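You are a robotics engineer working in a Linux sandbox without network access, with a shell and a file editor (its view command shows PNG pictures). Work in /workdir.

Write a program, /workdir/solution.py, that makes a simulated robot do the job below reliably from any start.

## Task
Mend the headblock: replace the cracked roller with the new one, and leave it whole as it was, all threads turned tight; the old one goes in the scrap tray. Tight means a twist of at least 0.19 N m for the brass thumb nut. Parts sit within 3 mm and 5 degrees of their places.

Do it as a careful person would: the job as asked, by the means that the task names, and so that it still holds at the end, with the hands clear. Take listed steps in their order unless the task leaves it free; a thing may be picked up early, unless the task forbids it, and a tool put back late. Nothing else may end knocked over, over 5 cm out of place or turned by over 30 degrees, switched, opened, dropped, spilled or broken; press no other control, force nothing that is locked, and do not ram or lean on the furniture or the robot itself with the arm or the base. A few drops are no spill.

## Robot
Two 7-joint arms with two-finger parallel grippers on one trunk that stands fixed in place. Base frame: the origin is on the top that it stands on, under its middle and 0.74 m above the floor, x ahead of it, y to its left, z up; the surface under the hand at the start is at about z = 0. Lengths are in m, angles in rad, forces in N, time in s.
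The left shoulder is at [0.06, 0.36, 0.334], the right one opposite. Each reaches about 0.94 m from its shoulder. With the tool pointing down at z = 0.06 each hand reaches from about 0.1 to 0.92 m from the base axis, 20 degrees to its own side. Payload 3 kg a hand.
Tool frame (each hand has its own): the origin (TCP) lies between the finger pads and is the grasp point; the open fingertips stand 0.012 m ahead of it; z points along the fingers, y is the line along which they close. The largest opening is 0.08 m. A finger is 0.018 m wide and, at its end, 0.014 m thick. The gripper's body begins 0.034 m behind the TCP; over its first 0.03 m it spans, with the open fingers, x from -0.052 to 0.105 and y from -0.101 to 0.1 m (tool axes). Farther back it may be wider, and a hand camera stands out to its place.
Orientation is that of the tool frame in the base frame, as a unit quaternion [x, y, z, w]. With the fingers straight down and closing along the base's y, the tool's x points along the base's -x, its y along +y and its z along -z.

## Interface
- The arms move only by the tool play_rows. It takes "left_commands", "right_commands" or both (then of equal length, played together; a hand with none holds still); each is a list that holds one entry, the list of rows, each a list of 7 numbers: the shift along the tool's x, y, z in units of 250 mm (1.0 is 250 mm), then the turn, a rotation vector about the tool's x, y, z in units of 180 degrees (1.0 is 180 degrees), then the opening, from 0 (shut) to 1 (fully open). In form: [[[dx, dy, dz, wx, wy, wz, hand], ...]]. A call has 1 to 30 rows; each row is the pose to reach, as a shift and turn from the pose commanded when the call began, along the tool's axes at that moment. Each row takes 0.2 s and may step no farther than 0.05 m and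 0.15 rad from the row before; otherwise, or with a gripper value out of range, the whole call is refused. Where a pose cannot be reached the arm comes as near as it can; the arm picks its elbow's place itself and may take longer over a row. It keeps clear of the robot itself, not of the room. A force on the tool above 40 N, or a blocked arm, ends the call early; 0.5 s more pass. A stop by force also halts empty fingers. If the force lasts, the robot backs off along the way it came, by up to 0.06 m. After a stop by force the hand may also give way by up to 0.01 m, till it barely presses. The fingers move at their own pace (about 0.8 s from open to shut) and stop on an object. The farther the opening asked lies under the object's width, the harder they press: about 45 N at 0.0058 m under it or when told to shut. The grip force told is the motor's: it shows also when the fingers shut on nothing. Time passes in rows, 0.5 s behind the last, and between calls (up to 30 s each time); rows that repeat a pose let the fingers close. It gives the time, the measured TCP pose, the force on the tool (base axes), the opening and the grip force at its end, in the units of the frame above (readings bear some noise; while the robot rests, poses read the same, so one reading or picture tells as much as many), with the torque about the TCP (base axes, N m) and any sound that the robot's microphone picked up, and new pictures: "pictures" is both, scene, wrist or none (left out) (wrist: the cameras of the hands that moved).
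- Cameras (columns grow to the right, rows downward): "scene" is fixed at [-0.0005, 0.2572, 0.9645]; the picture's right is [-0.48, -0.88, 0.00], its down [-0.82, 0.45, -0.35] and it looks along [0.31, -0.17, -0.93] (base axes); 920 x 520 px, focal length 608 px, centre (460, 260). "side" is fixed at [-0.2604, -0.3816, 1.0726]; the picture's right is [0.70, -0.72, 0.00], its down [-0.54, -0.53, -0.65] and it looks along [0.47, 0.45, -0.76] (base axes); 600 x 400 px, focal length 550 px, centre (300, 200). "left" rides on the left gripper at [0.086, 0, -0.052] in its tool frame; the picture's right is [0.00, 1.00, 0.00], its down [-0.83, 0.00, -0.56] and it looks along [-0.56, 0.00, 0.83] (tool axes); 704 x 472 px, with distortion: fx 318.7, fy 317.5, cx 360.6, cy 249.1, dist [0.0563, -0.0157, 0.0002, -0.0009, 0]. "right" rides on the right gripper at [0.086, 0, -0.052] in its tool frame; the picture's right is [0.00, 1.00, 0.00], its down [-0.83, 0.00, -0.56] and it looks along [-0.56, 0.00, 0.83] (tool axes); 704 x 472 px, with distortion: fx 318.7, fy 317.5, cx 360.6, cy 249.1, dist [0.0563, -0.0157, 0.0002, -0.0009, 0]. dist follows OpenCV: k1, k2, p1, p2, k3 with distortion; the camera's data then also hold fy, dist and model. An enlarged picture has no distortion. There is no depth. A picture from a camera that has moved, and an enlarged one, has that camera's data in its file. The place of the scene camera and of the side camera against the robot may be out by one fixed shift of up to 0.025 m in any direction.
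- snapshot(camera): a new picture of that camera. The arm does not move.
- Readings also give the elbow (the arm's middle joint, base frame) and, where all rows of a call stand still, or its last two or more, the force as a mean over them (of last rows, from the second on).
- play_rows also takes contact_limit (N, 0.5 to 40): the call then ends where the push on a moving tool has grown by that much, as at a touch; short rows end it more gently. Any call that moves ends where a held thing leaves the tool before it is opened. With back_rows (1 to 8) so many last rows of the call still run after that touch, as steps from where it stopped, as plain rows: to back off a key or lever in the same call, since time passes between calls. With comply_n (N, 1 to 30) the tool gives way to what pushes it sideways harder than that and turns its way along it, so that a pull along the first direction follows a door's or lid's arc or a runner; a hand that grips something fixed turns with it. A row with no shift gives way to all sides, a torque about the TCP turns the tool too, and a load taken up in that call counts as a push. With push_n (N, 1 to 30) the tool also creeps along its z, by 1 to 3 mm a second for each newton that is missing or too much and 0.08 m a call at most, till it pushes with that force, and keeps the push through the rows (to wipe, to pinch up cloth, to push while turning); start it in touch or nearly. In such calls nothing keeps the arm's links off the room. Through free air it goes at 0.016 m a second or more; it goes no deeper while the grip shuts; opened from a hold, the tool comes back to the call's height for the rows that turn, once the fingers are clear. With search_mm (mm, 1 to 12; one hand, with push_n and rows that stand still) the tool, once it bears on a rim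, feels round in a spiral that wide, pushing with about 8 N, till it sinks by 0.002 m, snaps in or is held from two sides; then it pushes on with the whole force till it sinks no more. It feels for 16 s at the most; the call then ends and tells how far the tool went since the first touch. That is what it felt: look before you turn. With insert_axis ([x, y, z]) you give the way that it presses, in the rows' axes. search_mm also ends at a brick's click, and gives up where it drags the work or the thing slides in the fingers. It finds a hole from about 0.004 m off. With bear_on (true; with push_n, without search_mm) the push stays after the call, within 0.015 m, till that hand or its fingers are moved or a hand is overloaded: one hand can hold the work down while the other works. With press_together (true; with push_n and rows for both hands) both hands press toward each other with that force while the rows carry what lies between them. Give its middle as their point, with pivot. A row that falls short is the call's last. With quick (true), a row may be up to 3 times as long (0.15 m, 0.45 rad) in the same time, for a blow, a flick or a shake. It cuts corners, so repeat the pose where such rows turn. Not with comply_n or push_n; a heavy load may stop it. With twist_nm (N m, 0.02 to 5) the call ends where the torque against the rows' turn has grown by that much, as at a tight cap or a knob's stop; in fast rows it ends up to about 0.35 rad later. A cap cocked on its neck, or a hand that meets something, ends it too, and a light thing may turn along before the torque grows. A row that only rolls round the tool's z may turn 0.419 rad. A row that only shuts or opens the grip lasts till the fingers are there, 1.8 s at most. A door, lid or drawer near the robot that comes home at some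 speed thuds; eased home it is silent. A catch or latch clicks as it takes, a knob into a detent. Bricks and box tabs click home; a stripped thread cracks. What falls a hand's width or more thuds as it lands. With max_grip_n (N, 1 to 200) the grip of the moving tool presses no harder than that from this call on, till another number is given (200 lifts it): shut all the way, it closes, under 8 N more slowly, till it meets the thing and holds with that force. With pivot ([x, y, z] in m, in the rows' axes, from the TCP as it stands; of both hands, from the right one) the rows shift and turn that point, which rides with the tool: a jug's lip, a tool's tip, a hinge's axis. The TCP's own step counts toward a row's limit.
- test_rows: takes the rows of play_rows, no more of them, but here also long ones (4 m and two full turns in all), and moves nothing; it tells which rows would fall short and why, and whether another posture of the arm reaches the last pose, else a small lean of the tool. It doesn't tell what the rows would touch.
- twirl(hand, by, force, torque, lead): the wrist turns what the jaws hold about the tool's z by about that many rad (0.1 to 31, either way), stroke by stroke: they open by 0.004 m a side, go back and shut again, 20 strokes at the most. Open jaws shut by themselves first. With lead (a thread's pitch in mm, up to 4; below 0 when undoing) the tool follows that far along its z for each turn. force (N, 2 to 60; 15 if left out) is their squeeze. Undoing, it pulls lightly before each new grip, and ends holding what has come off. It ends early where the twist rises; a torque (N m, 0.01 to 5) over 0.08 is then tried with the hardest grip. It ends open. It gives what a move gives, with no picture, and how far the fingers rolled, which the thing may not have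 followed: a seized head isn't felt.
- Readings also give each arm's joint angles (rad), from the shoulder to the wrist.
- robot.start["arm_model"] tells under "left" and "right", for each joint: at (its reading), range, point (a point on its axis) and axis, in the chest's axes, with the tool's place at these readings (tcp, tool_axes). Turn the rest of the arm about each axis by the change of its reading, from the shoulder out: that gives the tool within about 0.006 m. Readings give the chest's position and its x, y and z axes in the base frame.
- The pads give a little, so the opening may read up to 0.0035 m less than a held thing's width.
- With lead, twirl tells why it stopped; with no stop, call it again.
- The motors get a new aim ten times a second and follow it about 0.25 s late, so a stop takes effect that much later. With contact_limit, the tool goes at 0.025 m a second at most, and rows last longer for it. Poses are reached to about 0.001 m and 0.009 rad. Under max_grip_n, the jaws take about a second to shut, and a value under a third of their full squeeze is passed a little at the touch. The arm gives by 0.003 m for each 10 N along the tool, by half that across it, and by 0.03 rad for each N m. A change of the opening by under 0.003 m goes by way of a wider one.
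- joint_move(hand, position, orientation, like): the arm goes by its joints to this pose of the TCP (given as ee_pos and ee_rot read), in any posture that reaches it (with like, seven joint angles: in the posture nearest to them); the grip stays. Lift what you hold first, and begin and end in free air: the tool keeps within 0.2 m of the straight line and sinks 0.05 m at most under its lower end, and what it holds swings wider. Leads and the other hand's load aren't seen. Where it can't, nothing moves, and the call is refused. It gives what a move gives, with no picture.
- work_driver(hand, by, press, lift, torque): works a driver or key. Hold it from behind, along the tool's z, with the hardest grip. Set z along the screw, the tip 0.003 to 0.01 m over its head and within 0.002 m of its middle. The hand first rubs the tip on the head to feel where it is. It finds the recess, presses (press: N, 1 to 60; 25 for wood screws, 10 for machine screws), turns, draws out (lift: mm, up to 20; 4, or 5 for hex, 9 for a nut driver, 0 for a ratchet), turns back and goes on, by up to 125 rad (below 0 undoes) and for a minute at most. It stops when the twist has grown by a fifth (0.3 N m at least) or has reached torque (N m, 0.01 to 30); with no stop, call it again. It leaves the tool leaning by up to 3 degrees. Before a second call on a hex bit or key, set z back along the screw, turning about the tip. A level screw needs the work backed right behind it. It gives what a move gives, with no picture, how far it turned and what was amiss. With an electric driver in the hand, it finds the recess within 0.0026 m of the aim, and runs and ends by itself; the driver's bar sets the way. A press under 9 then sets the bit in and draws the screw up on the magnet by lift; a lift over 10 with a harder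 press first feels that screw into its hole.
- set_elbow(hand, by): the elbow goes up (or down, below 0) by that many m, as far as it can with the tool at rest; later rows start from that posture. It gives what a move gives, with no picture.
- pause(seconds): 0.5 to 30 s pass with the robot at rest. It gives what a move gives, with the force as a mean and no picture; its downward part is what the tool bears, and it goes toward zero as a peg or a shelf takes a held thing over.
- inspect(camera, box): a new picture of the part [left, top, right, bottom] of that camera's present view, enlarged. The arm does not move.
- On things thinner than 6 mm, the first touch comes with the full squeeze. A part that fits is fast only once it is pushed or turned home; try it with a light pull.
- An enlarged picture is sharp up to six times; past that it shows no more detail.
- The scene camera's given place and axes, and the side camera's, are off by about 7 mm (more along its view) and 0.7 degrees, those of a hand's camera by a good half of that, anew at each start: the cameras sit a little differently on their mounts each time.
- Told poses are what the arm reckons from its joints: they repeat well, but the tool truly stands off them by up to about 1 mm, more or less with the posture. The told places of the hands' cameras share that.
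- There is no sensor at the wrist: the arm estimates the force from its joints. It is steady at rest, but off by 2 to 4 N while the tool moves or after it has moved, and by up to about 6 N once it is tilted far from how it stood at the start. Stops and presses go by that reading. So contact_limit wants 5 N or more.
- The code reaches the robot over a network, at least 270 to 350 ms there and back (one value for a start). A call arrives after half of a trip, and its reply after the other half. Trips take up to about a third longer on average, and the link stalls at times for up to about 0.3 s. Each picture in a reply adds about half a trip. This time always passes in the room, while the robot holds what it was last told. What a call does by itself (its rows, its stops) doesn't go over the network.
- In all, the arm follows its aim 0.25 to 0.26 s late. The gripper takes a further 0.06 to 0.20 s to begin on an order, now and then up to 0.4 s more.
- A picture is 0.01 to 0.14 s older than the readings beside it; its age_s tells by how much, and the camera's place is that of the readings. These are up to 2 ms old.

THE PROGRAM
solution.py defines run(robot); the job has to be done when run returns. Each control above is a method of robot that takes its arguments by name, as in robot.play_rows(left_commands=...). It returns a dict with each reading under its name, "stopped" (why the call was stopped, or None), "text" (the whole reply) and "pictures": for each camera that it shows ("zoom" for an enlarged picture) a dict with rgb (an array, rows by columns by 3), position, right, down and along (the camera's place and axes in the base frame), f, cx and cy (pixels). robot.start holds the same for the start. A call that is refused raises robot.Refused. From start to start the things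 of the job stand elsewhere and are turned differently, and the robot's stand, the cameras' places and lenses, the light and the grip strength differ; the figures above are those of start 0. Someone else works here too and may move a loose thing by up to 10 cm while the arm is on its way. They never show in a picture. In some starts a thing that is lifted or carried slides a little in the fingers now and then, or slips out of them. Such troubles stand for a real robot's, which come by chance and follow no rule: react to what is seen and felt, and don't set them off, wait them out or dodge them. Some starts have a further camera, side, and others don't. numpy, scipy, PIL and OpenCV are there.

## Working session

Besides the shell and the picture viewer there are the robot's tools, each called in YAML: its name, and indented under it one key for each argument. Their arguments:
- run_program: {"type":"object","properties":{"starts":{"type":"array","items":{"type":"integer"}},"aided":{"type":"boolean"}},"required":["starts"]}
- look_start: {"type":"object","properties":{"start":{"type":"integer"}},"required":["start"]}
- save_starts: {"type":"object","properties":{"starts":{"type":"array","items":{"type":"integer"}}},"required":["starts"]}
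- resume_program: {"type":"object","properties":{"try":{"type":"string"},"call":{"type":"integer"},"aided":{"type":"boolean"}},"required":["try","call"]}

Start 0 reads:
time_s: 0.0
left_ee_pos: [0.4648, 0.4851, 0.3307]
left_ee_rot: [-0.001, 1.0, 0.0, 0.0]
left_wrist_force: [0.0, 0.0, 0.0]
left_wrist_torque: [0.0, 0.0, 0.0]
left_gripper_width: 0.08
left_finger_force: 0.1
left_joint angles: [-0.305, -0.372, 0.005, 2.466, 0.002, 1.045, -0.3]
left_elbow: [0.0239, 0.3479, 0.6581]
right_ee_pos: [0.5352, 0.0108, 0.2719]
right_ee_rot: [-0.001, 1.0, 0.0, 0.0]
right_wrist_force: [0.0, 0.0, 0.0]
right_wrist_torque: [0.0, 0.0, 0.0]
right_gripper_width: 0.08
right_finger_force: 0.1
right_joint angles: [0.581, 0.222, 0.086, 1.941, -0.023, 0.979, 0.677]
right_elbow: [0.181, -0.272, 0.6239]
chest position: [-0.0, 0.0, 0.334]
chest axes: [[1.0, 0.0004, 0.0], [-0.0004, 1.0, 0.0], [0.0, 0.0, 1.0]]
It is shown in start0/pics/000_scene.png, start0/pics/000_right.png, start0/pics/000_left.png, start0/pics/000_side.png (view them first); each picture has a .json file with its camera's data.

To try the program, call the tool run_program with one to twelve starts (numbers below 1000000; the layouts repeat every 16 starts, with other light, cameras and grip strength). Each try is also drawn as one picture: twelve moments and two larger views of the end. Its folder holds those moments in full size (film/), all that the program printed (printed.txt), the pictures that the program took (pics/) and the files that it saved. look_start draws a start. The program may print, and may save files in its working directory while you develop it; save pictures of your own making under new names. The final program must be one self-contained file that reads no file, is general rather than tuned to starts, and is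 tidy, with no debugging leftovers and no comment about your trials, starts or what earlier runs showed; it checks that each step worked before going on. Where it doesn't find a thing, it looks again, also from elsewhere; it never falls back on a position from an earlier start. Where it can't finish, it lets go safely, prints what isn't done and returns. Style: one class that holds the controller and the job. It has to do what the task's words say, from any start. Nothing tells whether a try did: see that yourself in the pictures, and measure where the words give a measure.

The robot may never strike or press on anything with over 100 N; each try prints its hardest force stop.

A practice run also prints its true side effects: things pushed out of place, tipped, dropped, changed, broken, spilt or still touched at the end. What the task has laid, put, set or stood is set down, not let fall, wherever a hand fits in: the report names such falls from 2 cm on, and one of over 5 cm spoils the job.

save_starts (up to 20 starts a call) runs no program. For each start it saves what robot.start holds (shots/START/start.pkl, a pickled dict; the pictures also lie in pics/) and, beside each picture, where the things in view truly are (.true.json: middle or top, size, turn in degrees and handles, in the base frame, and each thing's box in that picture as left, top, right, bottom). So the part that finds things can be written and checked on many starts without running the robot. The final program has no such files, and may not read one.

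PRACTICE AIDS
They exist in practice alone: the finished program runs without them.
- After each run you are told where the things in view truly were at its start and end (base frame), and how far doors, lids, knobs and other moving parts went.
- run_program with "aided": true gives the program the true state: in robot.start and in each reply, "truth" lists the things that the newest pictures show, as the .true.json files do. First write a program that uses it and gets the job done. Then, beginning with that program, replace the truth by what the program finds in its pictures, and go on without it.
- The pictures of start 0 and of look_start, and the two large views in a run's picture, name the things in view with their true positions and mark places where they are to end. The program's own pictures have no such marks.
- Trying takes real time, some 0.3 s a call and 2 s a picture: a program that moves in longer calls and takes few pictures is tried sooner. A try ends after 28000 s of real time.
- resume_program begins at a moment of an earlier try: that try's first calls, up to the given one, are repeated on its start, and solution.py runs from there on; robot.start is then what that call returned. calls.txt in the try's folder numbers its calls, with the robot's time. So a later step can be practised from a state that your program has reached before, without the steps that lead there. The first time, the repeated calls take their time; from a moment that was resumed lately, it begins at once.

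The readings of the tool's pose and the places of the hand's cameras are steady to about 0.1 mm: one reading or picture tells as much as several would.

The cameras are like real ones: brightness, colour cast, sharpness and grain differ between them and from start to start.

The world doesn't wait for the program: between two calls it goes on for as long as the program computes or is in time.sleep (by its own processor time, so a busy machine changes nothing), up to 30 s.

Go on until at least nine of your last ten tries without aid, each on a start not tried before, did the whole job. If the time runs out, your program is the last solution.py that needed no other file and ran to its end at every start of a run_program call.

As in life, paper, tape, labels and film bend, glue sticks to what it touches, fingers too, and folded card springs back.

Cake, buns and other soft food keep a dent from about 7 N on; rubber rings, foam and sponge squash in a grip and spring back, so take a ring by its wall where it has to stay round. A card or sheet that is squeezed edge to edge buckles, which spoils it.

```bash
cd /workdir; ls -laR . | head -50; for f in start0/pics/*.json; do echo $f; cat $f; echo; done; nproc; free -g; python3 -V; pip list 2>/dev/null
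```

```text
.:
total 16
drwxr-xr-x  4 agent agent 4096 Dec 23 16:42 .
drwxr-xr-x 22 root  root  4096 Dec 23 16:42 ..
drwxr-xr-x  2 agent agent 4096 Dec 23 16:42 pics
drwxr-xr-x  3 agent agent 4096 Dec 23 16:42 start0

./pics:
total 8
drwxr-xr-x 2 agent agent 4096 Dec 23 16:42 .
drwxr-xr-x 4 agent agent 4096 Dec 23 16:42 ..

./start0:
total 12
drwxr-xr-x 3 agent agent 4096 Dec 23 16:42 .
drwxr-xr-x 4 agent agent 4096 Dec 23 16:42 ..
drwxr-xr-x 2 agent agent 4096 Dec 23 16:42 pics

./start0/pics:
total 1712
drwxr-xr-x 2 agent agent   4096 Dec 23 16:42 .
drwxr-xr-x 3 agent agent   4096 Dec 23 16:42 ..
-rw-r--r-- 1 agent agent    271 Jan  1  1970 000_left.json
-rw-r--r-- 1 agent agent 366701 Jan  1  1970 000_left.png
-rw-r--r-- 1 agent agent    274 Jan  1  1970 000_right.json
-rw-r--r-- 1 agent agent 373313 Jan  1  1970 000_right.png
-rw-r--r-- 1 agent agent    198 Jan  1  1970 000_scene.json
-rw-r--r-- 1 agent agent 629777 Jan  1  1970 000_scene.png
-rw-r--r-- 1 agent agent    200 Jan  1  1970 000_side.json
-rw-r--r-- 1 agent agent 350099 Jan  1  1970 000_side.png
start0/pics/000_left.json
{"position": [0.378, 0.4848, 0.3816], "right": [-0.001, 1.0, 0.0001], "down": [0.8272, 0.0009, 0.5619], "along": [0.5619, 0.0006, -0.8272], "f": 318.7, "cx": 360.6, "cy": 249.1, "fy": 317.5, "dist": [0.0563, -0.0157, 0.0002, -0.0009, 0], "model": "radial", "age_s": 0.04}
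start0/pics/000_right.json
{"position": [0.4494, 0.0105, 0.3244], "right": [-0.0012, 1.0, 0.0005], "down": [0.8274, 0.0007, 0.5617], "along": [0.5617, 0.0011, -0.8274], "f": 318.7, "cx": 360.6, "cy": 249.1, "fy": 317.5, "dist": [0.0563, -0.0157, 0.0002, -0.0009, 0], "model": "radial", "age_s": 0.018}
start0/pics/000_scene.json
{"position": [-0.0005, 0.2572, 0.9645], "right": [-0.4764, -0.8792, 0.0], "down": [-0.822, 0.4454, -0.355], "along": [0.3121, -0.1691, -0.9349], "f": 607.8, "cx": 460.0, "cy": 260.0, "age_s": 0.044}
start0/pics/000_side.json
{"position": [-0.2604, -0.3816, 1.0726], "right": [0.6962, -0.7178, 0.0], "down": [-0.5438, -0.5274, -0.6527], "along": [0.4686, 0.4544, -0.7576], "f": 549.5, "cx": 300.0, "cy": 200.0, "age_s": 0.016}
2
               total        used        free      shared  buff/cache   available
Mem:               3           0           3           0           0           3
Swap:              0           0           0
Python 3.13.15
```

View /workdir/start0/pics/000_scene.png

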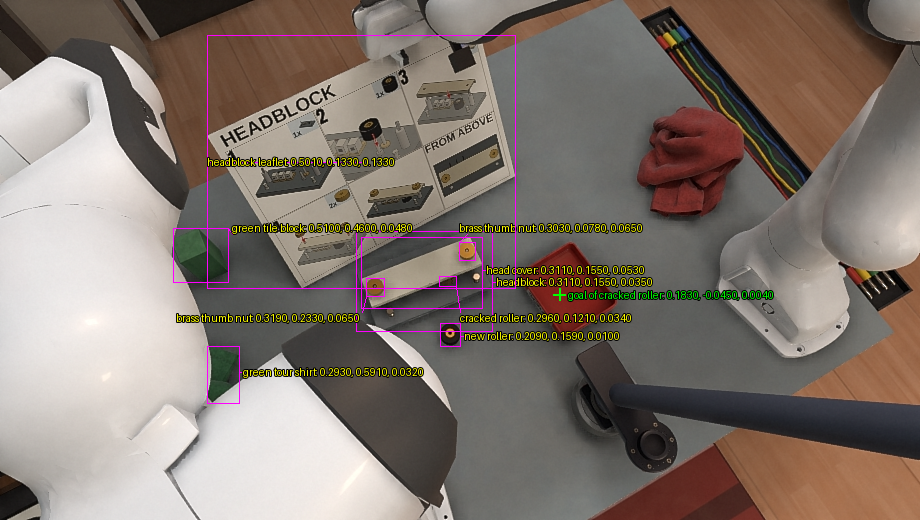

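View /workdir/start0/pics/000_right.png

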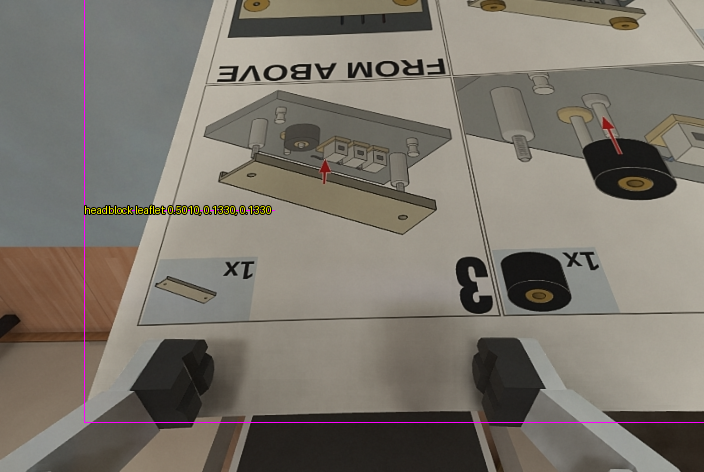

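View /workdir/start0/pics/000_left.png

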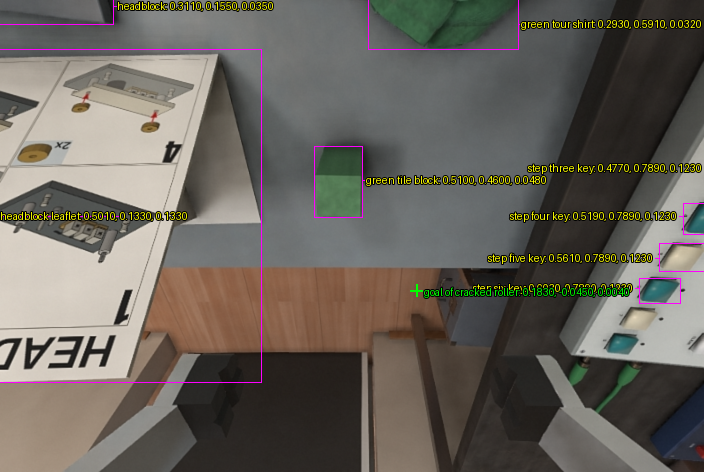

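View /workdir/start0/pics/000_side.png

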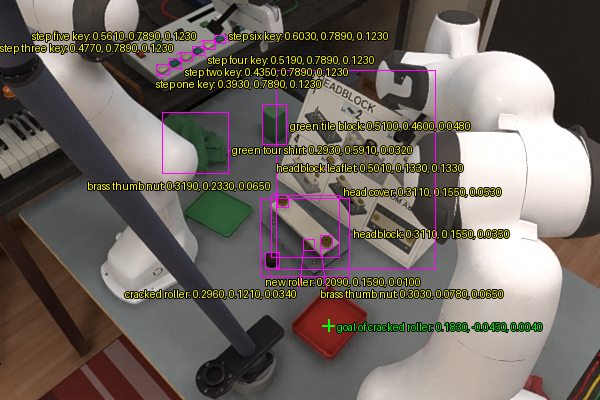

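save_starts:
  starts: [0,1,2,3,4,5,6,7,8,9,10,11,12,13,14,15]

```text
shots/0: start.pkl, pics/000_scene.true.json, pics/000_right.true.json, pics/000_left.true.json, pics/000_side.true.json
shots/1: start.pkl, pics/000_scene.true.json, pics/000_right.true.json, pics/000_left.true.json, pics/000_side.true.json
shots/2: start.pkl, pics/000_scene.true.json, pics/000_right.true.json, pics/000_left.true.json, pics/000_side.true.json
shots/3: start.pkl, pics/000_scene.true.json, pics/000_right.true.json, pics/000_left.true.json, pics/000_side.true.json
shots/4: start.pkl, pics/000_scene.true.json, pics/000_right.true.json, pics/000_left.true.json, pics/000_side.true.json
shots/5: start.pkl, pics/000_scene.true.json, pics/000_right.true.json, pics/000_left.true.json, pics/000_side.true.json
shots/6: start.pkl, pics/000_scene.true.json, pics/000_right.true.json, pics/000_left.true.json, pics/000_side.true.json
shots/7: start.pkl, pics/000_scene.true.json, pics/000_right.true.json, pics/000_left.true.json, pics/000_side.true.json
shots/8: start.pkl, pics/000_scene.true.json, pics/000_right.true.json, pics/000_left.true.json, pics/000_side.true.json
shots/9: start.pkl, pics/000_scene.true.json, pics/000_right.true.json, pics/000_left.true.json, pics/000_side.true.json
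shots/10: start.pkl, pics/000_scene.true.json, pics/000_right.true.json, pics/000_left.true.json, pics/000_side.true.json
shots/11: start.pkl, pics/000_scene.true.json, pics/000_right.true.json, pics/000_left.true.json, pics/000_side.true.json
shots/12: start.pkl, pics/000_scene.true.json, pics/000_right.true.json, pics/000_left.true.json, pics/000_side.true.json
shots/13: start.pkl, pics/000_scene.true.json, pics/000_right.true.json, pics/000_left.true.json, pics/000_side.true.json
shots/14: start.pkl, pics/000_scene.true.json, pics/000_right.true.json, pics/000_left.true.json, pics/000_side.true.json
shots/15: start.pkl, pics/000_scene.true.json, pics/000_right.true.json, pics/000_left.true.json, pics/000_side.true.json
```

```bash
cd /workdir; ls -R shots/0; cat shots/0/pics/000_scene.true.json; echo; python3 -c "
import pickle
d=pickle.load(open('shots/0/start.pkl','rb'))
for k,v in d.items():
    if k=='pictures':
        for c,p in v.items(): print(c,{a:(b.shape if a=='rgb' else b) for a,b in p.items()})
    else: print(k,repr(v))
"; python3 -c "
import numpy, scipy, PIL, cv2; print(numpy.__version__, scipy.__version__, PIL.__version__, cv2.__version__)
import importlib
for m in ['matplotlib','torch','sklearn','skimage','mujoco','numba']:
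    try: importlib.import_module(m); print(m,'ok')
    except Exception as e: print(m,'no')
"; which gcc g++ cc
```

```text
shots/0:
pics
start.pkl

shots/0/pics:
000_left.json
000_left.png
000_left.true.json
000_right.json
000_right.png
000_right.true.json
000_scene.json
000_scene.png
000_scene.true.json
000_side.json
000_side.png
000_side.true.json
{"time_s": 0.0, "things": [{"name": "headblock", "centre": [0.311, 0.155, 0.035], "size": [0.2, 0.11, 0.07], "yaw": -96.0, "tilt": 0, "foot_top_z": [0.0, 0.07], "box": [356, 231, 492, 331]}, {"name": "new roller", "centre": [0.209, 0.159, 0.01], "size": [0.032, 0.03, 0.02], "yaw": -91.0, "tilt": 0, "foot_top_z": [0.0, 0.02], "box": [440, 323, 460, 346]}, {"name": "head cover", "centre": [0.311, 0.155, 0.053], "size": [0.188, 0.05, 0.011], "yaw": -96.0, "tilt": 0, "foot_top_z": [0.047, 0.058], "box": [361, 237, 482, 308]}, {"name": "brass thumb nut", "centre": [0.319, 0.233, 0.065], "size": [0.027, 0.027, 0.014], "yaw": -96.0, "tilt": 0, "foot_top_z": [0.058, 0.072], "box": [366, 278, 384, 296]}, {"name": "brass thumb nut", "centre": [0.303, 0.078, 0.065], "size": [0.027, 0.027, 0.014], "yaw": -96.0, "tilt": 0, "foot_top_z": [0.058, 0.072], "box": [459, 242, 475, 260]}, {"name": "cracked roller", "centre": [0.296, 0.121, 0.034], "size": [0.032, 0.03, 0.02], "yaw": -96.0, "tilt": 0, "foot_top_z": [0.024, 0.044], "box": [439, 276, 456, 286]}, {"name": "scrap tray", "top": [0.183, -0.045, 0.004], "size": [0.124, 0.104], "yaw": -176.0}, {"name": "headblock leaflet", "centre": [0.501, 0.133, 0.133], "size": [0.42, 0.193, 0.265], "yaw": -88.0, "tilt": 0, "foot_top_z": [0.0, 0.265], "box": [207, 35, 515, 288]}, {"name": "green tile block", "centre": [0.51, 0.46, 0.048], "size": [0.045, 0.045, 0.095], "yaw": 89.0, "tilt": 0, "foot_top_z":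 [0.0, 0.095], "box": [173, 228, 228, 282]}, {"name": "green tour shirt", "centre": [0.293, 0.591, 0.032], "corners": [[0.192, 0.642, 0.004], [0.34, 0.474, 0.008], [0.392, 0.547, 0.002], [0.222, 0.691, 0.004]], "top_z": 0.111, "own_corners": [[0.214, 0.587, 0.001], [0.286, 0.595, 0.001], [0.342, 0.493, 0.001], [0.238, 0.668, 0.001]], "lies_open": 0.2, "neck": [0.377, 0.569, 0.005], "box": [207, 346, 239, 403]}, {"name": "step three key", "centre": [0.477, 0.789, 0.123], "handles": [[0.477, 0.789, 0.126]], "moves": "slides", "axis": [0.0, 0.1, -1.0], "now": -0.0, "shut_open": [0.0, 0.003]}, {"name": "step two key", "centre": [0.435, 0.789, 0.123], "handles": [[0.435, 0.789, 0.126]], "moves": "slides", "axis": [0.0, 0.1, -1.0], "now": -0.0, "shut_open": [0.0, 0.003]}, {"name": "step four key", "centre": [0.519, 0.789, 0.123], "handles": [[0.519, 0.789, 0.126]], "moves": "slides", "axis": [0.0, 0.1, -1.0], "now": -0.0, "shut_open": [0.0, 0.003]}, {"name": "step one key", "centre": [0.393, 0.789, 0.123], "handles": [[0.393, 0.789, 0.126]], "moves": "slides", "axis": [0.0, 0.1, -1.0], "now": -0.0, "shut_open": [0.0, 0.003]}, {"name": "step five key", "centre": [0.561, 0.789, 0.123], "handles": [[0.561, 0.789, 0.126]], "moves": "slides", "axis": [0.0, 0.1, -1.0], "now": -0.0, "shut_open": [0.0, 0.003]}, {"name": "step six key", "centre": [0.603, 0.789, 0.123], "handles": [[0.603, 0.789, 0.126]], "moves": "slides", "axis": [0.0, 0.1, -1.0], "now": -0.0, "shut_open": [0.0, 0.003]}]}
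stopped None
text 'time_s: 0.0\nleft_ee_pos: [0.4648, 0.4851, 0.3307]\nleft_ee_rot: [-0.001, 1.0, 0.0, 0.0]\nleft_wrist_force: [0.0, 0.0, 0.0]\nleft_wrist_torque: [0.0, 0.0, 0.0]\nleft_gripper_width: 0.08\nleft_finger_force: 0.1\nleft_joint angles: [-0.305, -0.372, 0.005, 2.466, 0.002, 1.045, -0.3]\nleft_elbow: [0.0239, 0.3479, 0.6581]\nright_ee_pos: [0.5352, 0.0108, 0.2719]\nright_ee_rot: [-0.001, 1.0, 0.0, 0.0]\nright_wrist_force: [0.0, 0.0, 0.0]\nright_wrist_torque: [0.0, 0.0, 0.0]\nright_gripper_width: 0.08\nright_finger_force: 0.1\nright_joint angles: [0.581, 0.222, 0.086, 1.941, -0.023, 0.979, 0.677]\nright_elbow: [0.181, -0.272, 0.6239]\nchest position: [-0.0, 0.0, 0.334]\nchest axes: [[1.0, 0.0004, 0.0], [-0.0004, 1.0, 0.0], [0.0, 0.0, 1.0]]'
time_s 0.0
left_ee_pos [0.4648, 0.4851, 0.3307]
left_ee_rot [-0.001, 1.0, 0.0, 0.0]
left_wrist_force [0.0, 0.0, 0.0]
left_wrist_torque [0.0, 0.0, 0.0]
left_gripper_width 0.08
left_finger_force 0.1
left_joint angles [-0.305, -0.372, 0.005, 2.466, 0.002, 1.045, -0.3]
left_elbow [0.0239, 0.3479, 0.6581]
right_ee_pos [0.5352, 0.0108, 0.2719]
right_ee_rot [-0.001, 1.0, 0.0, 0.0]
right_wrist_force [0.0, 0.0, 0.0]
right_wrist_torque [0.0, 0.0, 0.0]
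right_gripper_width 0.08
right_finger_force 0.1
right_joint angles [0.581, 0.222, 0.086, 1.941, -0.023, 0.979, 0.677]
right_elbow [0.181, -0.272, 0.6239]
chest position [-0.0, 0.0, 0.334]
chest axes [[1.0, 0.0004, 0.0], [-0.0004, 1.0, 0.0], [0.0, 0.0, 1.0]]
scene {'position': array([-5.000e-04,  2.572e-01,  9.645e-01]), 'right': array([-0.4764, -0.8792,  0.    ]), 'down': array([-0.822 ,  0.4454, -0.355 ]), 'along': array([ 0.3121, -0.1691, -0.9349]), 'f': 607.8, 'cx': 460.0, 'cy': 260.0, 'age_s': 0.044, 'rgb': (520, 920, 3)}
right {'position': array([0.4494, 0.0105, 0.3244]), 'right': array([-1.2e-03,  1.0e+00,  5.0e-04]), 'down': array([8.274e-01, 7.000e-04, 5.617e-01]), 'along': array([ 0.5617,  0.0011, -0.8274]), 'f': 318.7, 'cx': 360.6, 'cy': 249.1, 'fy': 317.5, 'dist': array([ 0.0563, -0.0157,  0.0002, -0.0009,  0.    ]), 'model': 'radial', 'age_s': 0.018, 'rgb': (472, 704, 3)}
left {'position': array([0.378 , 0.4848, 0.3816]), 'right': array([-1.e-03,  1.e+00,  1.e-04]), 'down': array([0.8272, 0.0009, 0.5619]), 'along': array([ 5.619e-01,  6.000e-04, -8.272e-01]), 'f': 318.7, 'cx': 360.6, 'cy': 249.1, 'fy': 317.5, 'dist': array([ 0.0563, -0.0157,  0.0002, -0.0009,  0.    ]), 'model': 'radial', 'age_s': 0.04, 'rgb': (472, 704, 3)}
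side {'position': array([-0.2604, -0.3816,  1.0726]), 'right': array([ 0.6962, -0.7178,  0.    ]), 'down': array([-0.5438, -0.5274, -0.6527]), 'along': array([ 0.4686,  0.4544, -0.7576]), 'f': 549.5, 'cx': 300.0, 'cy': 200.0, 'age_s': 0.016, 'rgb': (400, 600, 3)}
arm_model {'left': {'at': [-0.30473, -0.37193, 0.00524, 2.46685, 0.00209, 1.04632, -0.3002], 'range': [[-2.86234, 2.86234], [-1.72788, 1.72788], [-2.86234, 2.86234], [0.10472, 3.03687], [-2.86234, 2.86234], [-0.57596, 3.12414], [-3.64774, 2.07694]], 'point': [[0.06, 0.36, 0.0], [0.06, 0.36, 0.0], [-0.0495, 0.3255, 0.2944], [0.0239, 0.3482, 0.3244], [0.3809, 0.4588, 0.2036], [0.3809, 0.4588, 0.2036], [0.465, 0.4849, 0.0967]], 'axis': [[0.0, 0.0, -1.0], [-0.3001, 0.9539, 0.0], [0.3466, 0.109, -0.9316], [-0.2953, 0.9554, 0.0019], [-0.8268, -0.2566, 0.5005], [-0.2963, 0.9551, 0.0002], [-0.0002, -0.0003, 1.0]], 'slides': [False, False, False, False, False, False, False], 'tcp': [0.465, 0.4849, -0.0033], 'tool_axes': [[-1.0, -0.0006, -0.0002], [-0.0006, 1.0, 0.0003], [0.0002, 0.0003, -1.0]]}, 'right': {'at': [0.58189, 0.22131, 0.08517, 1.94133, -0.02199, 0.9793, 0.67632], 'range': [[-2.86234, 2.86234], [-1.72788, 1.72788], [-2.86234, 2.86234], [0.10472, 3.03687], [-2.86234, 2.86234], [-0.57596, 3.12414], [-3.64774, 2.07694]], 'point': [[0.06, -0.36, 0.0], [0.06, -0.36, 0.0], [0.118, -0.3219, 0.3083], [0.1811, -0.2719, 0.2903], [0.4665, -0.0447, 0.1448], [0.4665, -0.0447, 0.1448], [0.5351, 0.0105, 0.0379]], 'axis': [[0.0, 0.0, 1.0], [-0.5496, 0.8354, 0.0], [0.1834, 0.1206, 0.9756], [-0.6169, 0.7868, 0.0187], [0.647, 0.5206, -0.5571], [-0.6267, 0.7793, 0.0004], [0.0002, 0.0007, -1.0]], 'slides': [False, False, False, False, False, False, False], 'tcp': [0.5351, 0.0106, -0.0621], 'tool_axes': [[-1.0, -0.0009, -0.0002], [-0.0009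, 1.0, 0.0007], [0.0002, 0.0007, -1.0]]}}
2.3.5 1.16.1 12.3.0 4.12.0
matplotlib no
torch no
sklearn no
skimage no
mujoco ok
numba nowhich: no gcc in (/usr/local/sbin:/usr/local/bin:/usr/sbin:/usr/bin:/sbin:/bin)
which: no g++ in (/usr/local/sbin:/usr/local/bin:/usr/sbin:/usr/bin:/sbin:/bin)
which: no cc in (/usr/local/sbin:/usr/local/bin:/usr/sbin:/usr/bin:/sbin:/bin)
```

```bash
cd /workdir; mkdir -p tmp; python3 -c "
import pickle,json,numpy as np,cv2
ims=[]
for s in range(16):
    d=pickle.load(open(f'shots/{s}/start.pkl','rb'))
    t=json.load(open(f'shots/{s}/pics/000_scene.true.json'))
    print('---',s,list(d['pictures']),d['left_ee_pos'],d['right_ee_pos'],d['pictures']['scene']['position'],d['chest position'])
    for th in t['things']:
        if 'key' in th['name']: continue
        print('   ',th['name'],th.get('centre',th.get('top')),th.get('size'),th.get('yaw'))
    im=d['pictures']['scene']['rgb'][:,:,::-1].copy()
    cv2.putText(im,str(s),(10,40),0,1.4,(0,255,255),3)
    ims.append(im)
for k in range(4):
    a=ims[4*k:4*k+4]
    cv2.imwrite(f'tmp/m{k}.png',np.vstack([np.hstack(a[:2]),np.hstack(a[2:])]))
"
```

```text
--- 0 ['scene', 'right', 'left', 'side'] [0.4648, 0.4851, 0.3307] [0.5352, 0.0108, 0.2719] [-5.000e-04  2.572e-01  9.645e-01] [-0.0, 0.0, 0.334]
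    headblock [0.311, 0.155, 0.035] [0.2, 0.11, 0.07] -96.0
    new roller [0.209, 0.159, 0.01] [0.032, 0.03, 0.02] -91.0
    head cover [0.311, 0.155, 0.053] [0.188, 0.05, 0.011] -96.0
    brass thumb nut [0.319, 0.233, 0.065] [0.027, 0.027, 0.014] -96.0
    brass thumb nut [0.303, 0.078, 0.065] [0.027, 0.027, 0.014] -96.0
    cracked roller [0.296, 0.121, 0.034] [0.032, 0.03, 0.02] -96.0
    scrap tray [0.183, -0.045, 0.004] [0.124, 0.104] -176.0
    headblock leaflet [0.501, 0.133, 0.133] [0.42, 0.193, 0.265] -88.0
    green tile block [0.51, 0.46, 0.048] [0.045, 0.045, 0.095] 89.0
    green tour shirt [0.293, 0.591, 0.032] None None
--- 1 ['scene', 'right', 'left', 'side'] [0.5542, 0.3965, 0.2606] [0.6311, -0.0984, 0.3244] [0.3775 0.0523 0.9773] [-0.0, 0.0002, 0.3339]
    headblock [0.308, 0.093, 0.035] [0.2, 0.11, 0.07] -122.0
    new roller [0.303, 0.262, 0.01] [0.032, 0.03, 0.02] -50.0
    head cover [0.308, 0.093, 0.053] [0.188, 0.05, 0.011] -122.0
    brass thumb nut [0.35, 0.159, 0.065] [0.027, 0.027, 0.014] -122.0
    brass thumb nut [0.267, 0.027, 0.065] [0.027, 0.027, 0.014] -122.0
    cracked roller [0.279, 0.069, 0.034] [0.032, 0.03, 0.02] -122.0
    scrap tray [0.308, -0.149, 0.004] [0.124, 0.104] -90.0
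    green tile block [0.56, 0.46, 0.048] [0.045, 0.045, 0.095] 89.0
    headblock leaflet [0.544, 0.193, 0.133] [0.42, 0.193, 0.265] -97.0
    green spares tray [0.304, 0.376, 0.006] [0.14, 0.11, 0.012] -94.0
    green tour shirt [0.343, 0.591, 0.032] None None
--- 2 ['scene', 'right', 'left', 'side'] [0.5261, 0.4294, 0.2512] [0.636, -0.061, 0.3025] [0.0314 0.0574 0.9287] [-0.0001, 0.0002, 0.3339]
    headblock [0.366, 0.168, 0.035] [0.2, 0.11, 0.07] -88.0
    new roller [0.256, 0.208, 0.01] [0.032, 0.03, 0.02] -175.0
    head cover [0.366, 0.168, 0.053] [0.188, 0.05, 0.011] -88.0
    brass thumb nut [0.363, 0.246, 0.065] [0.027, 0.027, 0.014] -88.0
    brass thumb nut [0.369, 0.09, 0.065] [0.027, 0.027, 0.014] -88.0
    cracked roller [0.356, 0.131, 0.034] [0.032, 0.03, 0.02] -88.0
    scrap tray [0.288, -0.103, 0.004] [0.124, 0.104] 72.0
    green tile block [0.56, 0.46, 0.048] [0.045, 0.045, 0.095] 89.0
    headblock leaflet [0.538, 0.107, 0.133] [0.42, 0.193, 0.265] -90.0
    green tour shirt [0.343, 0.591, 0.032] None None
    green spares tray [0.296, 0.38, 0.006] [0.14, 0.11, 0.012] -82.0
--- 3 ['scene', 'right', 'left', 'side'] [0.6189, 0.2518, 0.3407] [0.6472, -0.1763, 0.3317] [0.0457 0.0796 1.0626] [0.0001, -0.0002, 0.334]
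    headblock [0.236, 0.025, 0.035] [0.2, 0.11, 0.07] -87.0
    new roller [0.066, 0.143, 0.01] [0.032, 0.03, 0.02] 16.0
    head cover [0.236, 0.025, 0.053] [0.188, 0.05, 0.011] -87.0
    brass thumb nut [0.232, 0.103, 0.065] [0.027, 0.027, 0.014] -87.0
    brass thumb nut [0.241, -0.053, 0.065] [0.027, 0.027, 0.014] -87.0
    cracked roller [0.226, -0.012, 0.034] [0.032, 0.03, 0.02] -87.0
    scrap tray [0.236, -0.183, 0.004] [0.124, 0.104] -84.0
    green tile block [0.56, 0.36, 0.048] [0.045, 0.045, 0.095] 89.0
    headblock leaflet [0.482, -0.008, 0.133] [0.42, 0.193, 0.265] -79.0
--- 4 ['scene', 'right', 'left', 'side'] [0.6227, 0.2719, 0.3467] [0.4793, -0.1918, 0.3478] [-0.1255  0.0114  1.3503] [0.0, 0.0, 0.3341]
    headblock [0.337, -0.009, 0.035] [0.2, 0.11, 0.07] -89.0
    new roller [0.235, 0.133, 0.01] [0.032, 0.03, 0.02] -106.0
    head cover [0.337, -0.009, 0.053] [0.188, 0.05, 0.011] -89.0
    brass thumb nut [0.337, 0.069, 0.065] [0.027, 0.027, 0.014] -89.0
    brass thumb nut [0.338, -0.087, 0.065] [0.027, 0.027, 0.014] -89.0
    cracked roller [0.326, -0.045, 0.034] [0.032, 0.03, 0.02] -89.0
    scrap tray [0.147, -0.086, 0.004] [0.124, 0.104] -61.0
    headblock leaflet [0.543, -0.045, 0.133] [0.42, 0.193, 0.265] -86.0
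    green tile block [0.56, 0.36, 0.048] [0.045, 0.045, 0.095] 89.0
    red tour shirt [0.337, -0.469, 0.032] None None
--- 5 ['scene', 'right', 'left', 'side'] [0.4253, 0.5199, 0.3494] [0.4793, 0.0752, 0.2502] [0.1993 0.2516 1.0288] [0.0001, 0.0, 0.334]
    headblock [0.216, 0.125, 0.035] [0.2, 0.11, 0.07] -92.0
    new roller [0.228, 0.34, 0.014] [0.032, 0.03, 0.02] 18.0
    head cover [0.216, 0.125, 0.053] [0.188, 0.05, 0.011] -92.0
    brass thumb nut [0.218, 0.203, 0.065] [0.027, 0.027, 0.014] -92.0
    brass thumb nut [0.214, 0.047, 0.065] [0.027, 0.027, 0.014] -92.0
    cracked roller [0.203, 0.089, 0.034] [0.032, 0.03, 0.02] -92.0
    scrap tray [0.229, -0.088, 0.004] [0.124, 0.104] -65.0
    headblock leaflet [0.463, 0.12, 0.133] [0.42, 0.193, 0.265] -84.0
    green tour shirt [0.343, 0.591, 0.032] None None
    green tile block [0.56, 0.46, 0.048] [0.045, 0.045, 0.095] 89.0
    scrap tray [0.229, -0.088, 0.014] [0.13, 0.11, 0.028] -65.0
--- 6 ['scene', 'right', 'left', 'side'] [0.4961, 0.4528, 0.2888] [0.5563, -0.0156, 0.3124] [0.0067 0.2043 1.0166] [0.0, -0.0, 0.334]
    headblock [0.165, 0.107, 0.035] [0.2, 0.11, 0.07] -70.0
    new roller [0.288, 0.086, 0.01] [0.032, 0.03, 0.02] 168.0
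    head cover [0.165, 0.107, 0.053] [0.188, 0.05, 0.011] -70.0
    brass thumb nut [0.138, 0.18, 0.065] [0.027, 0.027, 0.014] -70.0
    brass thumb nut [0.191, 0.033, 0.065] [0.027, 0.027, 0.014] -70.0
    cracked roller [0.166, 0.069, 0.034] [0.032, 0.03, 0.02] -70.0
    scrap tray [0.285, -0.171, 0.004] [0.124, 0.104] -78.0
    headblock leaflet [0.533, 0.051, 0.133] [0.42, 0.193, 0.265] -110.0
    green tile block [0.56, 0.41, 0.048] [0.045, 0.045, 0.095] 89.0
    green tour shirt [0.343, 0.541, 0.032] None None
--- 7 ['scene', 'right', 'left', 'side'] [0.3485, 0.4652, 0.2863] [0.6125, 0.0674, 0.273] [0.076  0.2573 0.9656] [0.0, 0.0, 0.3339]
    headblock [0.165, 0.152, 0.035] [0.2, 0.11, 0.07] -85.0
    new roller [0.357, 0.176, 0.01] [0.032, 0.03, 0.02] -49.0
    head cover [0.165, 0.152, 0.053] [0.188, 0.05, 0.011] -85.0
    brass thumb nut [0.157, 0.23, 0.065] [0.027, 0.027, 0.014] -85.0
    brass thumb nut [0.172, 0.074, 0.065] [0.027, 0.027, 0.014] -85.0
    cracked roller [0.156, 0.115, 0.034] [0.032, 0.03, 0.02] -85.0
    scrap tray [0.32, -0.002, 0.004] [0.124, 0.104] 0.0
    headblock leaflet [0.541, 0.1, 0.133] [0.42, 0.193, 0.265] -97.0
    green tour shirt [0.343, 0.591, 0.032] None None
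    green spares tray [0.318, 0.375, 0.006] [0.14, 0.11, 0.012] -88.0
    green tile block [0.56, 0.46, 0.048] [0.045, 0.045, 0.095] 89.0
    plectrum tin [0.14, 0.5, 0.008] [0.06, 0.04, 0.016] -87.0
--- 8 ['scene', 'right', 'left', 'side'] [0.3927, 0.4917, 0.3202] [0.6443, -0.0332, 0.2484] [-0.0118  0.1798  0.9382] [0.0002, -0.0, 0.334]
    headblock [0.211, 0.114, 0.035] [0.2, 0.11, 0.07] -103.0
    new roller [0.362, 0.259, 0.01] [0.032, 0.03, 0.02] 106.0
    head cover [0.211, 0.114, 0.053] [0.188, 0.05, 0.011] -103.0
    brass thumb nut [0.229, 0.19, 0.065] [0.027, 0.027, 0.014] -103.0
    brass thumb nut [0.193, 0.038, 0.065] [0.027, 0.027, 0.014] -103.0
    cracked roller [0.191, 0.082, 0.034] [0.032, 0.03, 0.02] -103.0
    scrap tray [0.29, -0.085, 0.004] [0.124, 0.104] -99.0
    headblock leaflet [0.557, 0.076, 0.133] [0.42, 0.193, 0.265] -100.0
    green tour shirt [0.343, 0.591, 0.032] None None
    green tile block [0.56, 0.46, 0.048] [0.045, 0.045, 0.095] 89.0
    green spares tray [0.264, 0.372, 0.006] [0.14, 0.11, 0.012] -89.0
--- 9 ['scene', 'right', 'left', 'side'] [0.5009, 0.1855, 0.3203] [0.6591, -0.2246, 0.317] [-0.0155  0.0974  0.9842] [-0.0001, 0.0, 0.3341]
    headblock [0.164, 0.01, 0.035] [0.2, 0.11, 0.07] -73.0
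    new roller [0.145, 0.182, 0.01] [0.032, 0.03, 0.02] -7.0
    head cover [0.164, 0.01, 0.053] [0.188, 0.05, 0.011] -73.0
    brass thumb nut [0.141, 0.085, 0.065] [0.027, 0.027, 0.014] -73.0
    brass thumb nut [0.186, -0.064, 0.065] [0.027, 0.027, 0.014] -73.0
    cracked roller [0.162, -0.028, 0.034] [0.032, 0.03, 0.02] -73.0
    scrap tray [0.325, -0.205, 0.004] [0.124, 0.104] -84.0
    headblock leaflet [0.547, -0.083, 0.133] [0.42, 0.193, 0.265] -78.0
    green tile block [0.56, 0.36, 0.048] [0.045, 0.045, 0.095] 89.0
    green spares tray [0.295, 0.221, 0.006] [0.14, 0.11, 0.012] -93.0
    green tour shirt [0.343, 0.491, 0.032] None None
--- 10 ['scene', 'right', 'left', 'side'] [0.5492, 0.2704, 0.3108] [0.5019, -0.1436, 0.3484] [-7.000e-04 -4.360e-02  9.702e-01] [0.0001, -0.0001, 0.334]
    headblock [0.215, 0.032, 0.035] [0.2, 0.11, 0.07] -118.0
    new roller [0.262, 0.188, 0.01] [0.032, 0.03, 0.02] 5.0
    head cover [0.215, 0.032, 0.053] [0.188, 0.05, 0.011] -118.0
    brass thumb nut [0.252, 0.101, 0.065] [0.027, 0.027, 0.014] -118.0
    brass thumb nut [0.179, -0.037, 0.065] [0.027, 0.027, 0.014] -118.0
    cracked roller [0.188, 0.005, 0.034] [0.032, 0.03, 0.02] -118.0
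    scrap tray [0.283, -0.187, 0.004] [0.124, 0.104] -76.0
    headblock leaflet [0.459, 0.142, 0.133] [0.42, 0.193, 0.265] -80.0
    green tile block [0.51, 0.41, 0.048] [0.045, 0.045, 0.095] 89.0
    scrap tray [0.283, -0.187, 0.014] [0.13, 0.11, 0.028] -76.0
    green spares tray [0.23, 0.307, 0.006] [0.14, 0.11, 0.012] -108.0
--- 11 ['scene', 'right', 'left', 'side'] [0.4693, 0.4807, 0.304] [0.4852, -0.0029, 0.2763] [ 0.0449 -0.1026  0.9734] [-0.0001, -0.0, 0.334]
    headblock [0.258, 0.101, 0.035] [0.2, 0.11, 0.07] -130.0
    new roller [0.235, 0.309, 0.014] [0.032, 0.03, 0.02] -112.0
    head cover [0.258, 0.101, 0.053] [0.188, 0.05, 0.011] -130.0
    brass thumb nut [0.308, 0.16, 0.065] [0.027, 0.027, 0.014] -130.0
    brass thumb nut [0.208, 0.041, 0.065] [0.027, 0.027, 0.014] -130.0
    cracked roller [0.226, 0.081, 0.034] [0.032, 0.03, 0.02] -130.0
    scrap tray [0.254, -0.142, 0.004] [0.124, 0.104] -103.0
    headblock leaflet [0.556, 0.144, 0.133] [0.42, 0.193, 0.265] -76.0
    green tile block [0.56, 0.41, 0.048] [0.045, 0.045, 0.095] 89.0
    green tour shirt [0.343, 0.541, 0.032] None None
--- 12 ['scene', 'right', 'left', 'side'] [0.4721, 0.4777, 0.2854] [0.6199, -0.0026, 0.2933] [ 0.322 -0.044  0.957] [0.0003, -0.0001, 0.334]
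    headblock [0.25, 0.123, 0.035] [0.2, 0.11, 0.07] -80.0
    new roller [0.367, 0.246, 0.01] [0.032, 0.03, 0.02] -110.0
    head cover [0.25, 0.123, 0.053] [0.188, 0.05, 0.011] -80.0
    brass thumb nut [0.237, 0.2, 0.065] [0.027, 0.027, 0.014] -80.0
    brass thumb nut [0.263, 0.046, 0.065] [0.027, 0.027, 0.014] -80.0
    cracked roller [0.244, 0.085, 0.034] [0.032, 0.03, 0.02] -80.0
    scrap tray [0.282, -0.089, 0.004] [0.124, 0.104] -108.0
    green tile block [0.56, 0.46, 0.048] [0.045, 0.045, 0.095] 89.0
    headblock leaflet [0.542, 0.154, 0.133] [0.42, 0.193, 0.265] -88.0
    green tour shirt [0.343, 0.591, 0.032] None None
    green spares tray [0.272, 0.324, 0.006] [0.14, 0.11, 0.012] -90.0
    plectrum tin [0.14, 0.5, 0.008] [0.06, 0.04, 0.016] -87.0
--- 13 ['scene', 'right', 'left', 'side'] [0.5574, 0.0673, 0.2838] [0.5078, -0.3386, 0.354] [-0.1023  0.1802  1.2984] [-0.0001, 0.0, 0.3339]
    headblock [0.303, -0.039, 0.035] [0.2, 0.11, 0.07] -137.0
    new roller [0.124, 0.157, 0.01] [0.032, 0.03, 0.02] 144.0
    head cover [0.303, -0.039, 0.053] [0.188, 0.05, 0.011] -137.0
    brass thumb nut [0.361, 0.014, 0.065] [0.027, 0.027, 0.014] -137.0
    brass thumb nut [0.246, -0.092, 0.065] [0.027, 0.027, 0.014] -137.0
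    cracked roller [0.268, -0.054, 0.034] [0.032, 0.03, 0.02] -137.0
    scrap tray [0.296, -0.313, 0.004] [0.124, 0.104] -116.0
    headblock leaflet [0.543, -0.022, 0.133] [0.42, 0.193, 0.265] -86.0
    green tile block [0.56, 0.26, 0.048] [0.045, 0.045, 0.095] 89.0
    green spares tray [0.32, 0.171, 0.006] [0.14, 0.11, 0.012] -77.0
    scrap tray [0.296, -0.313, 0.014] [0.13, 0.11, 0.028] -116.0
    red tour shirt [0.337, -0.569, 0.032] None None
--- 14 ['scene', 'right', 'left', 'side'] [0.4913, 0.4578, 0.3181] [0.5674, -0.0182, 0.2892] [0.0028 0.0682 0.9556] [-0.0002, 0.0001, 0.334]
    headblock [0.267, 0.136, 0.035] [0.2, 0.11, 0.07] -106.0
    new roller [0.295, 0.352, 0.014] [0.032, 0.03, 0.02] -165.0
    head cover [0.267, 0.136, 0.053] [0.188, 0.05, 0.011] -106.0
    brass thumb nut [0.288, 0.211, 0.065] [0.027, 0.027, 0.014] -106.0
    brass thumb nut [0.245, 0.061, 0.065] [0.027, 0.027, 0.014] -106.0
    cracked roller [0.245, 0.105, 0.034] [0.032, 0.03, 0.02] -106.0
    scrap tray [0.291, -0.128, 0.004] [0.124, 0.104] -57.0
    headblock leaflet [0.532, 0.141, 0.133] [0.42, 0.193, 0.265] -99.0
    green tile block [0.56, 0.46, 0.048] [0.045, 0.045, 0.095] 89.0
    green tour shirt [0.343, 0.591, 0.032] None None
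    green spares tray [0.319, 0.383, 0.006] [0.14, 0.11, 0.012] -96.0
    scrap tray [0.291, -0.128, 0.014] [0.13, 0.11, 0.028] -57.0
--- 15 ['scene', 'right', 'left', 'side'] [0.4192, 0.4917, 0.3559] [0.6468, -0.036, 0.2682] [0.3592 0.1926 1.0088] [0.0001, -0.0, 0.3341]
    headblock [0.213, 0.116, 0.035] [0.2, 0.11, 0.07] -76.0
    new roller [0.332, 0.354, 0.01] [0.032, 0.03, 0.02] 139.0
    head cover [0.213, 0.116, 0.053] [0.188, 0.05, 0.011] -76.0
    brass thumb nut [0.194, 0.192, 0.065] [0.027, 0.027, 0.014] -76.0
    brass thumb nut [0.231, 0.04, 0.065] [0.027, 0.027, 0.014] -76.0
    cracked roller [0.209, 0.078, 0.034] [0.032, 0.03, 0.02] -76.0
    scrap tray [0.274, -0.143, 0.004] [0.124, 0.104] -77.0
    headblock leaflet [0.498, 0.123, 0.133] [0.42, 0.193, 0.265] -98.0
    green tile block [0.51, 0.46, 0.048] [0.045, 0.045, 0.095] 89.0
    green tour shirt [0.293, 0.591, 0.032] None None
```

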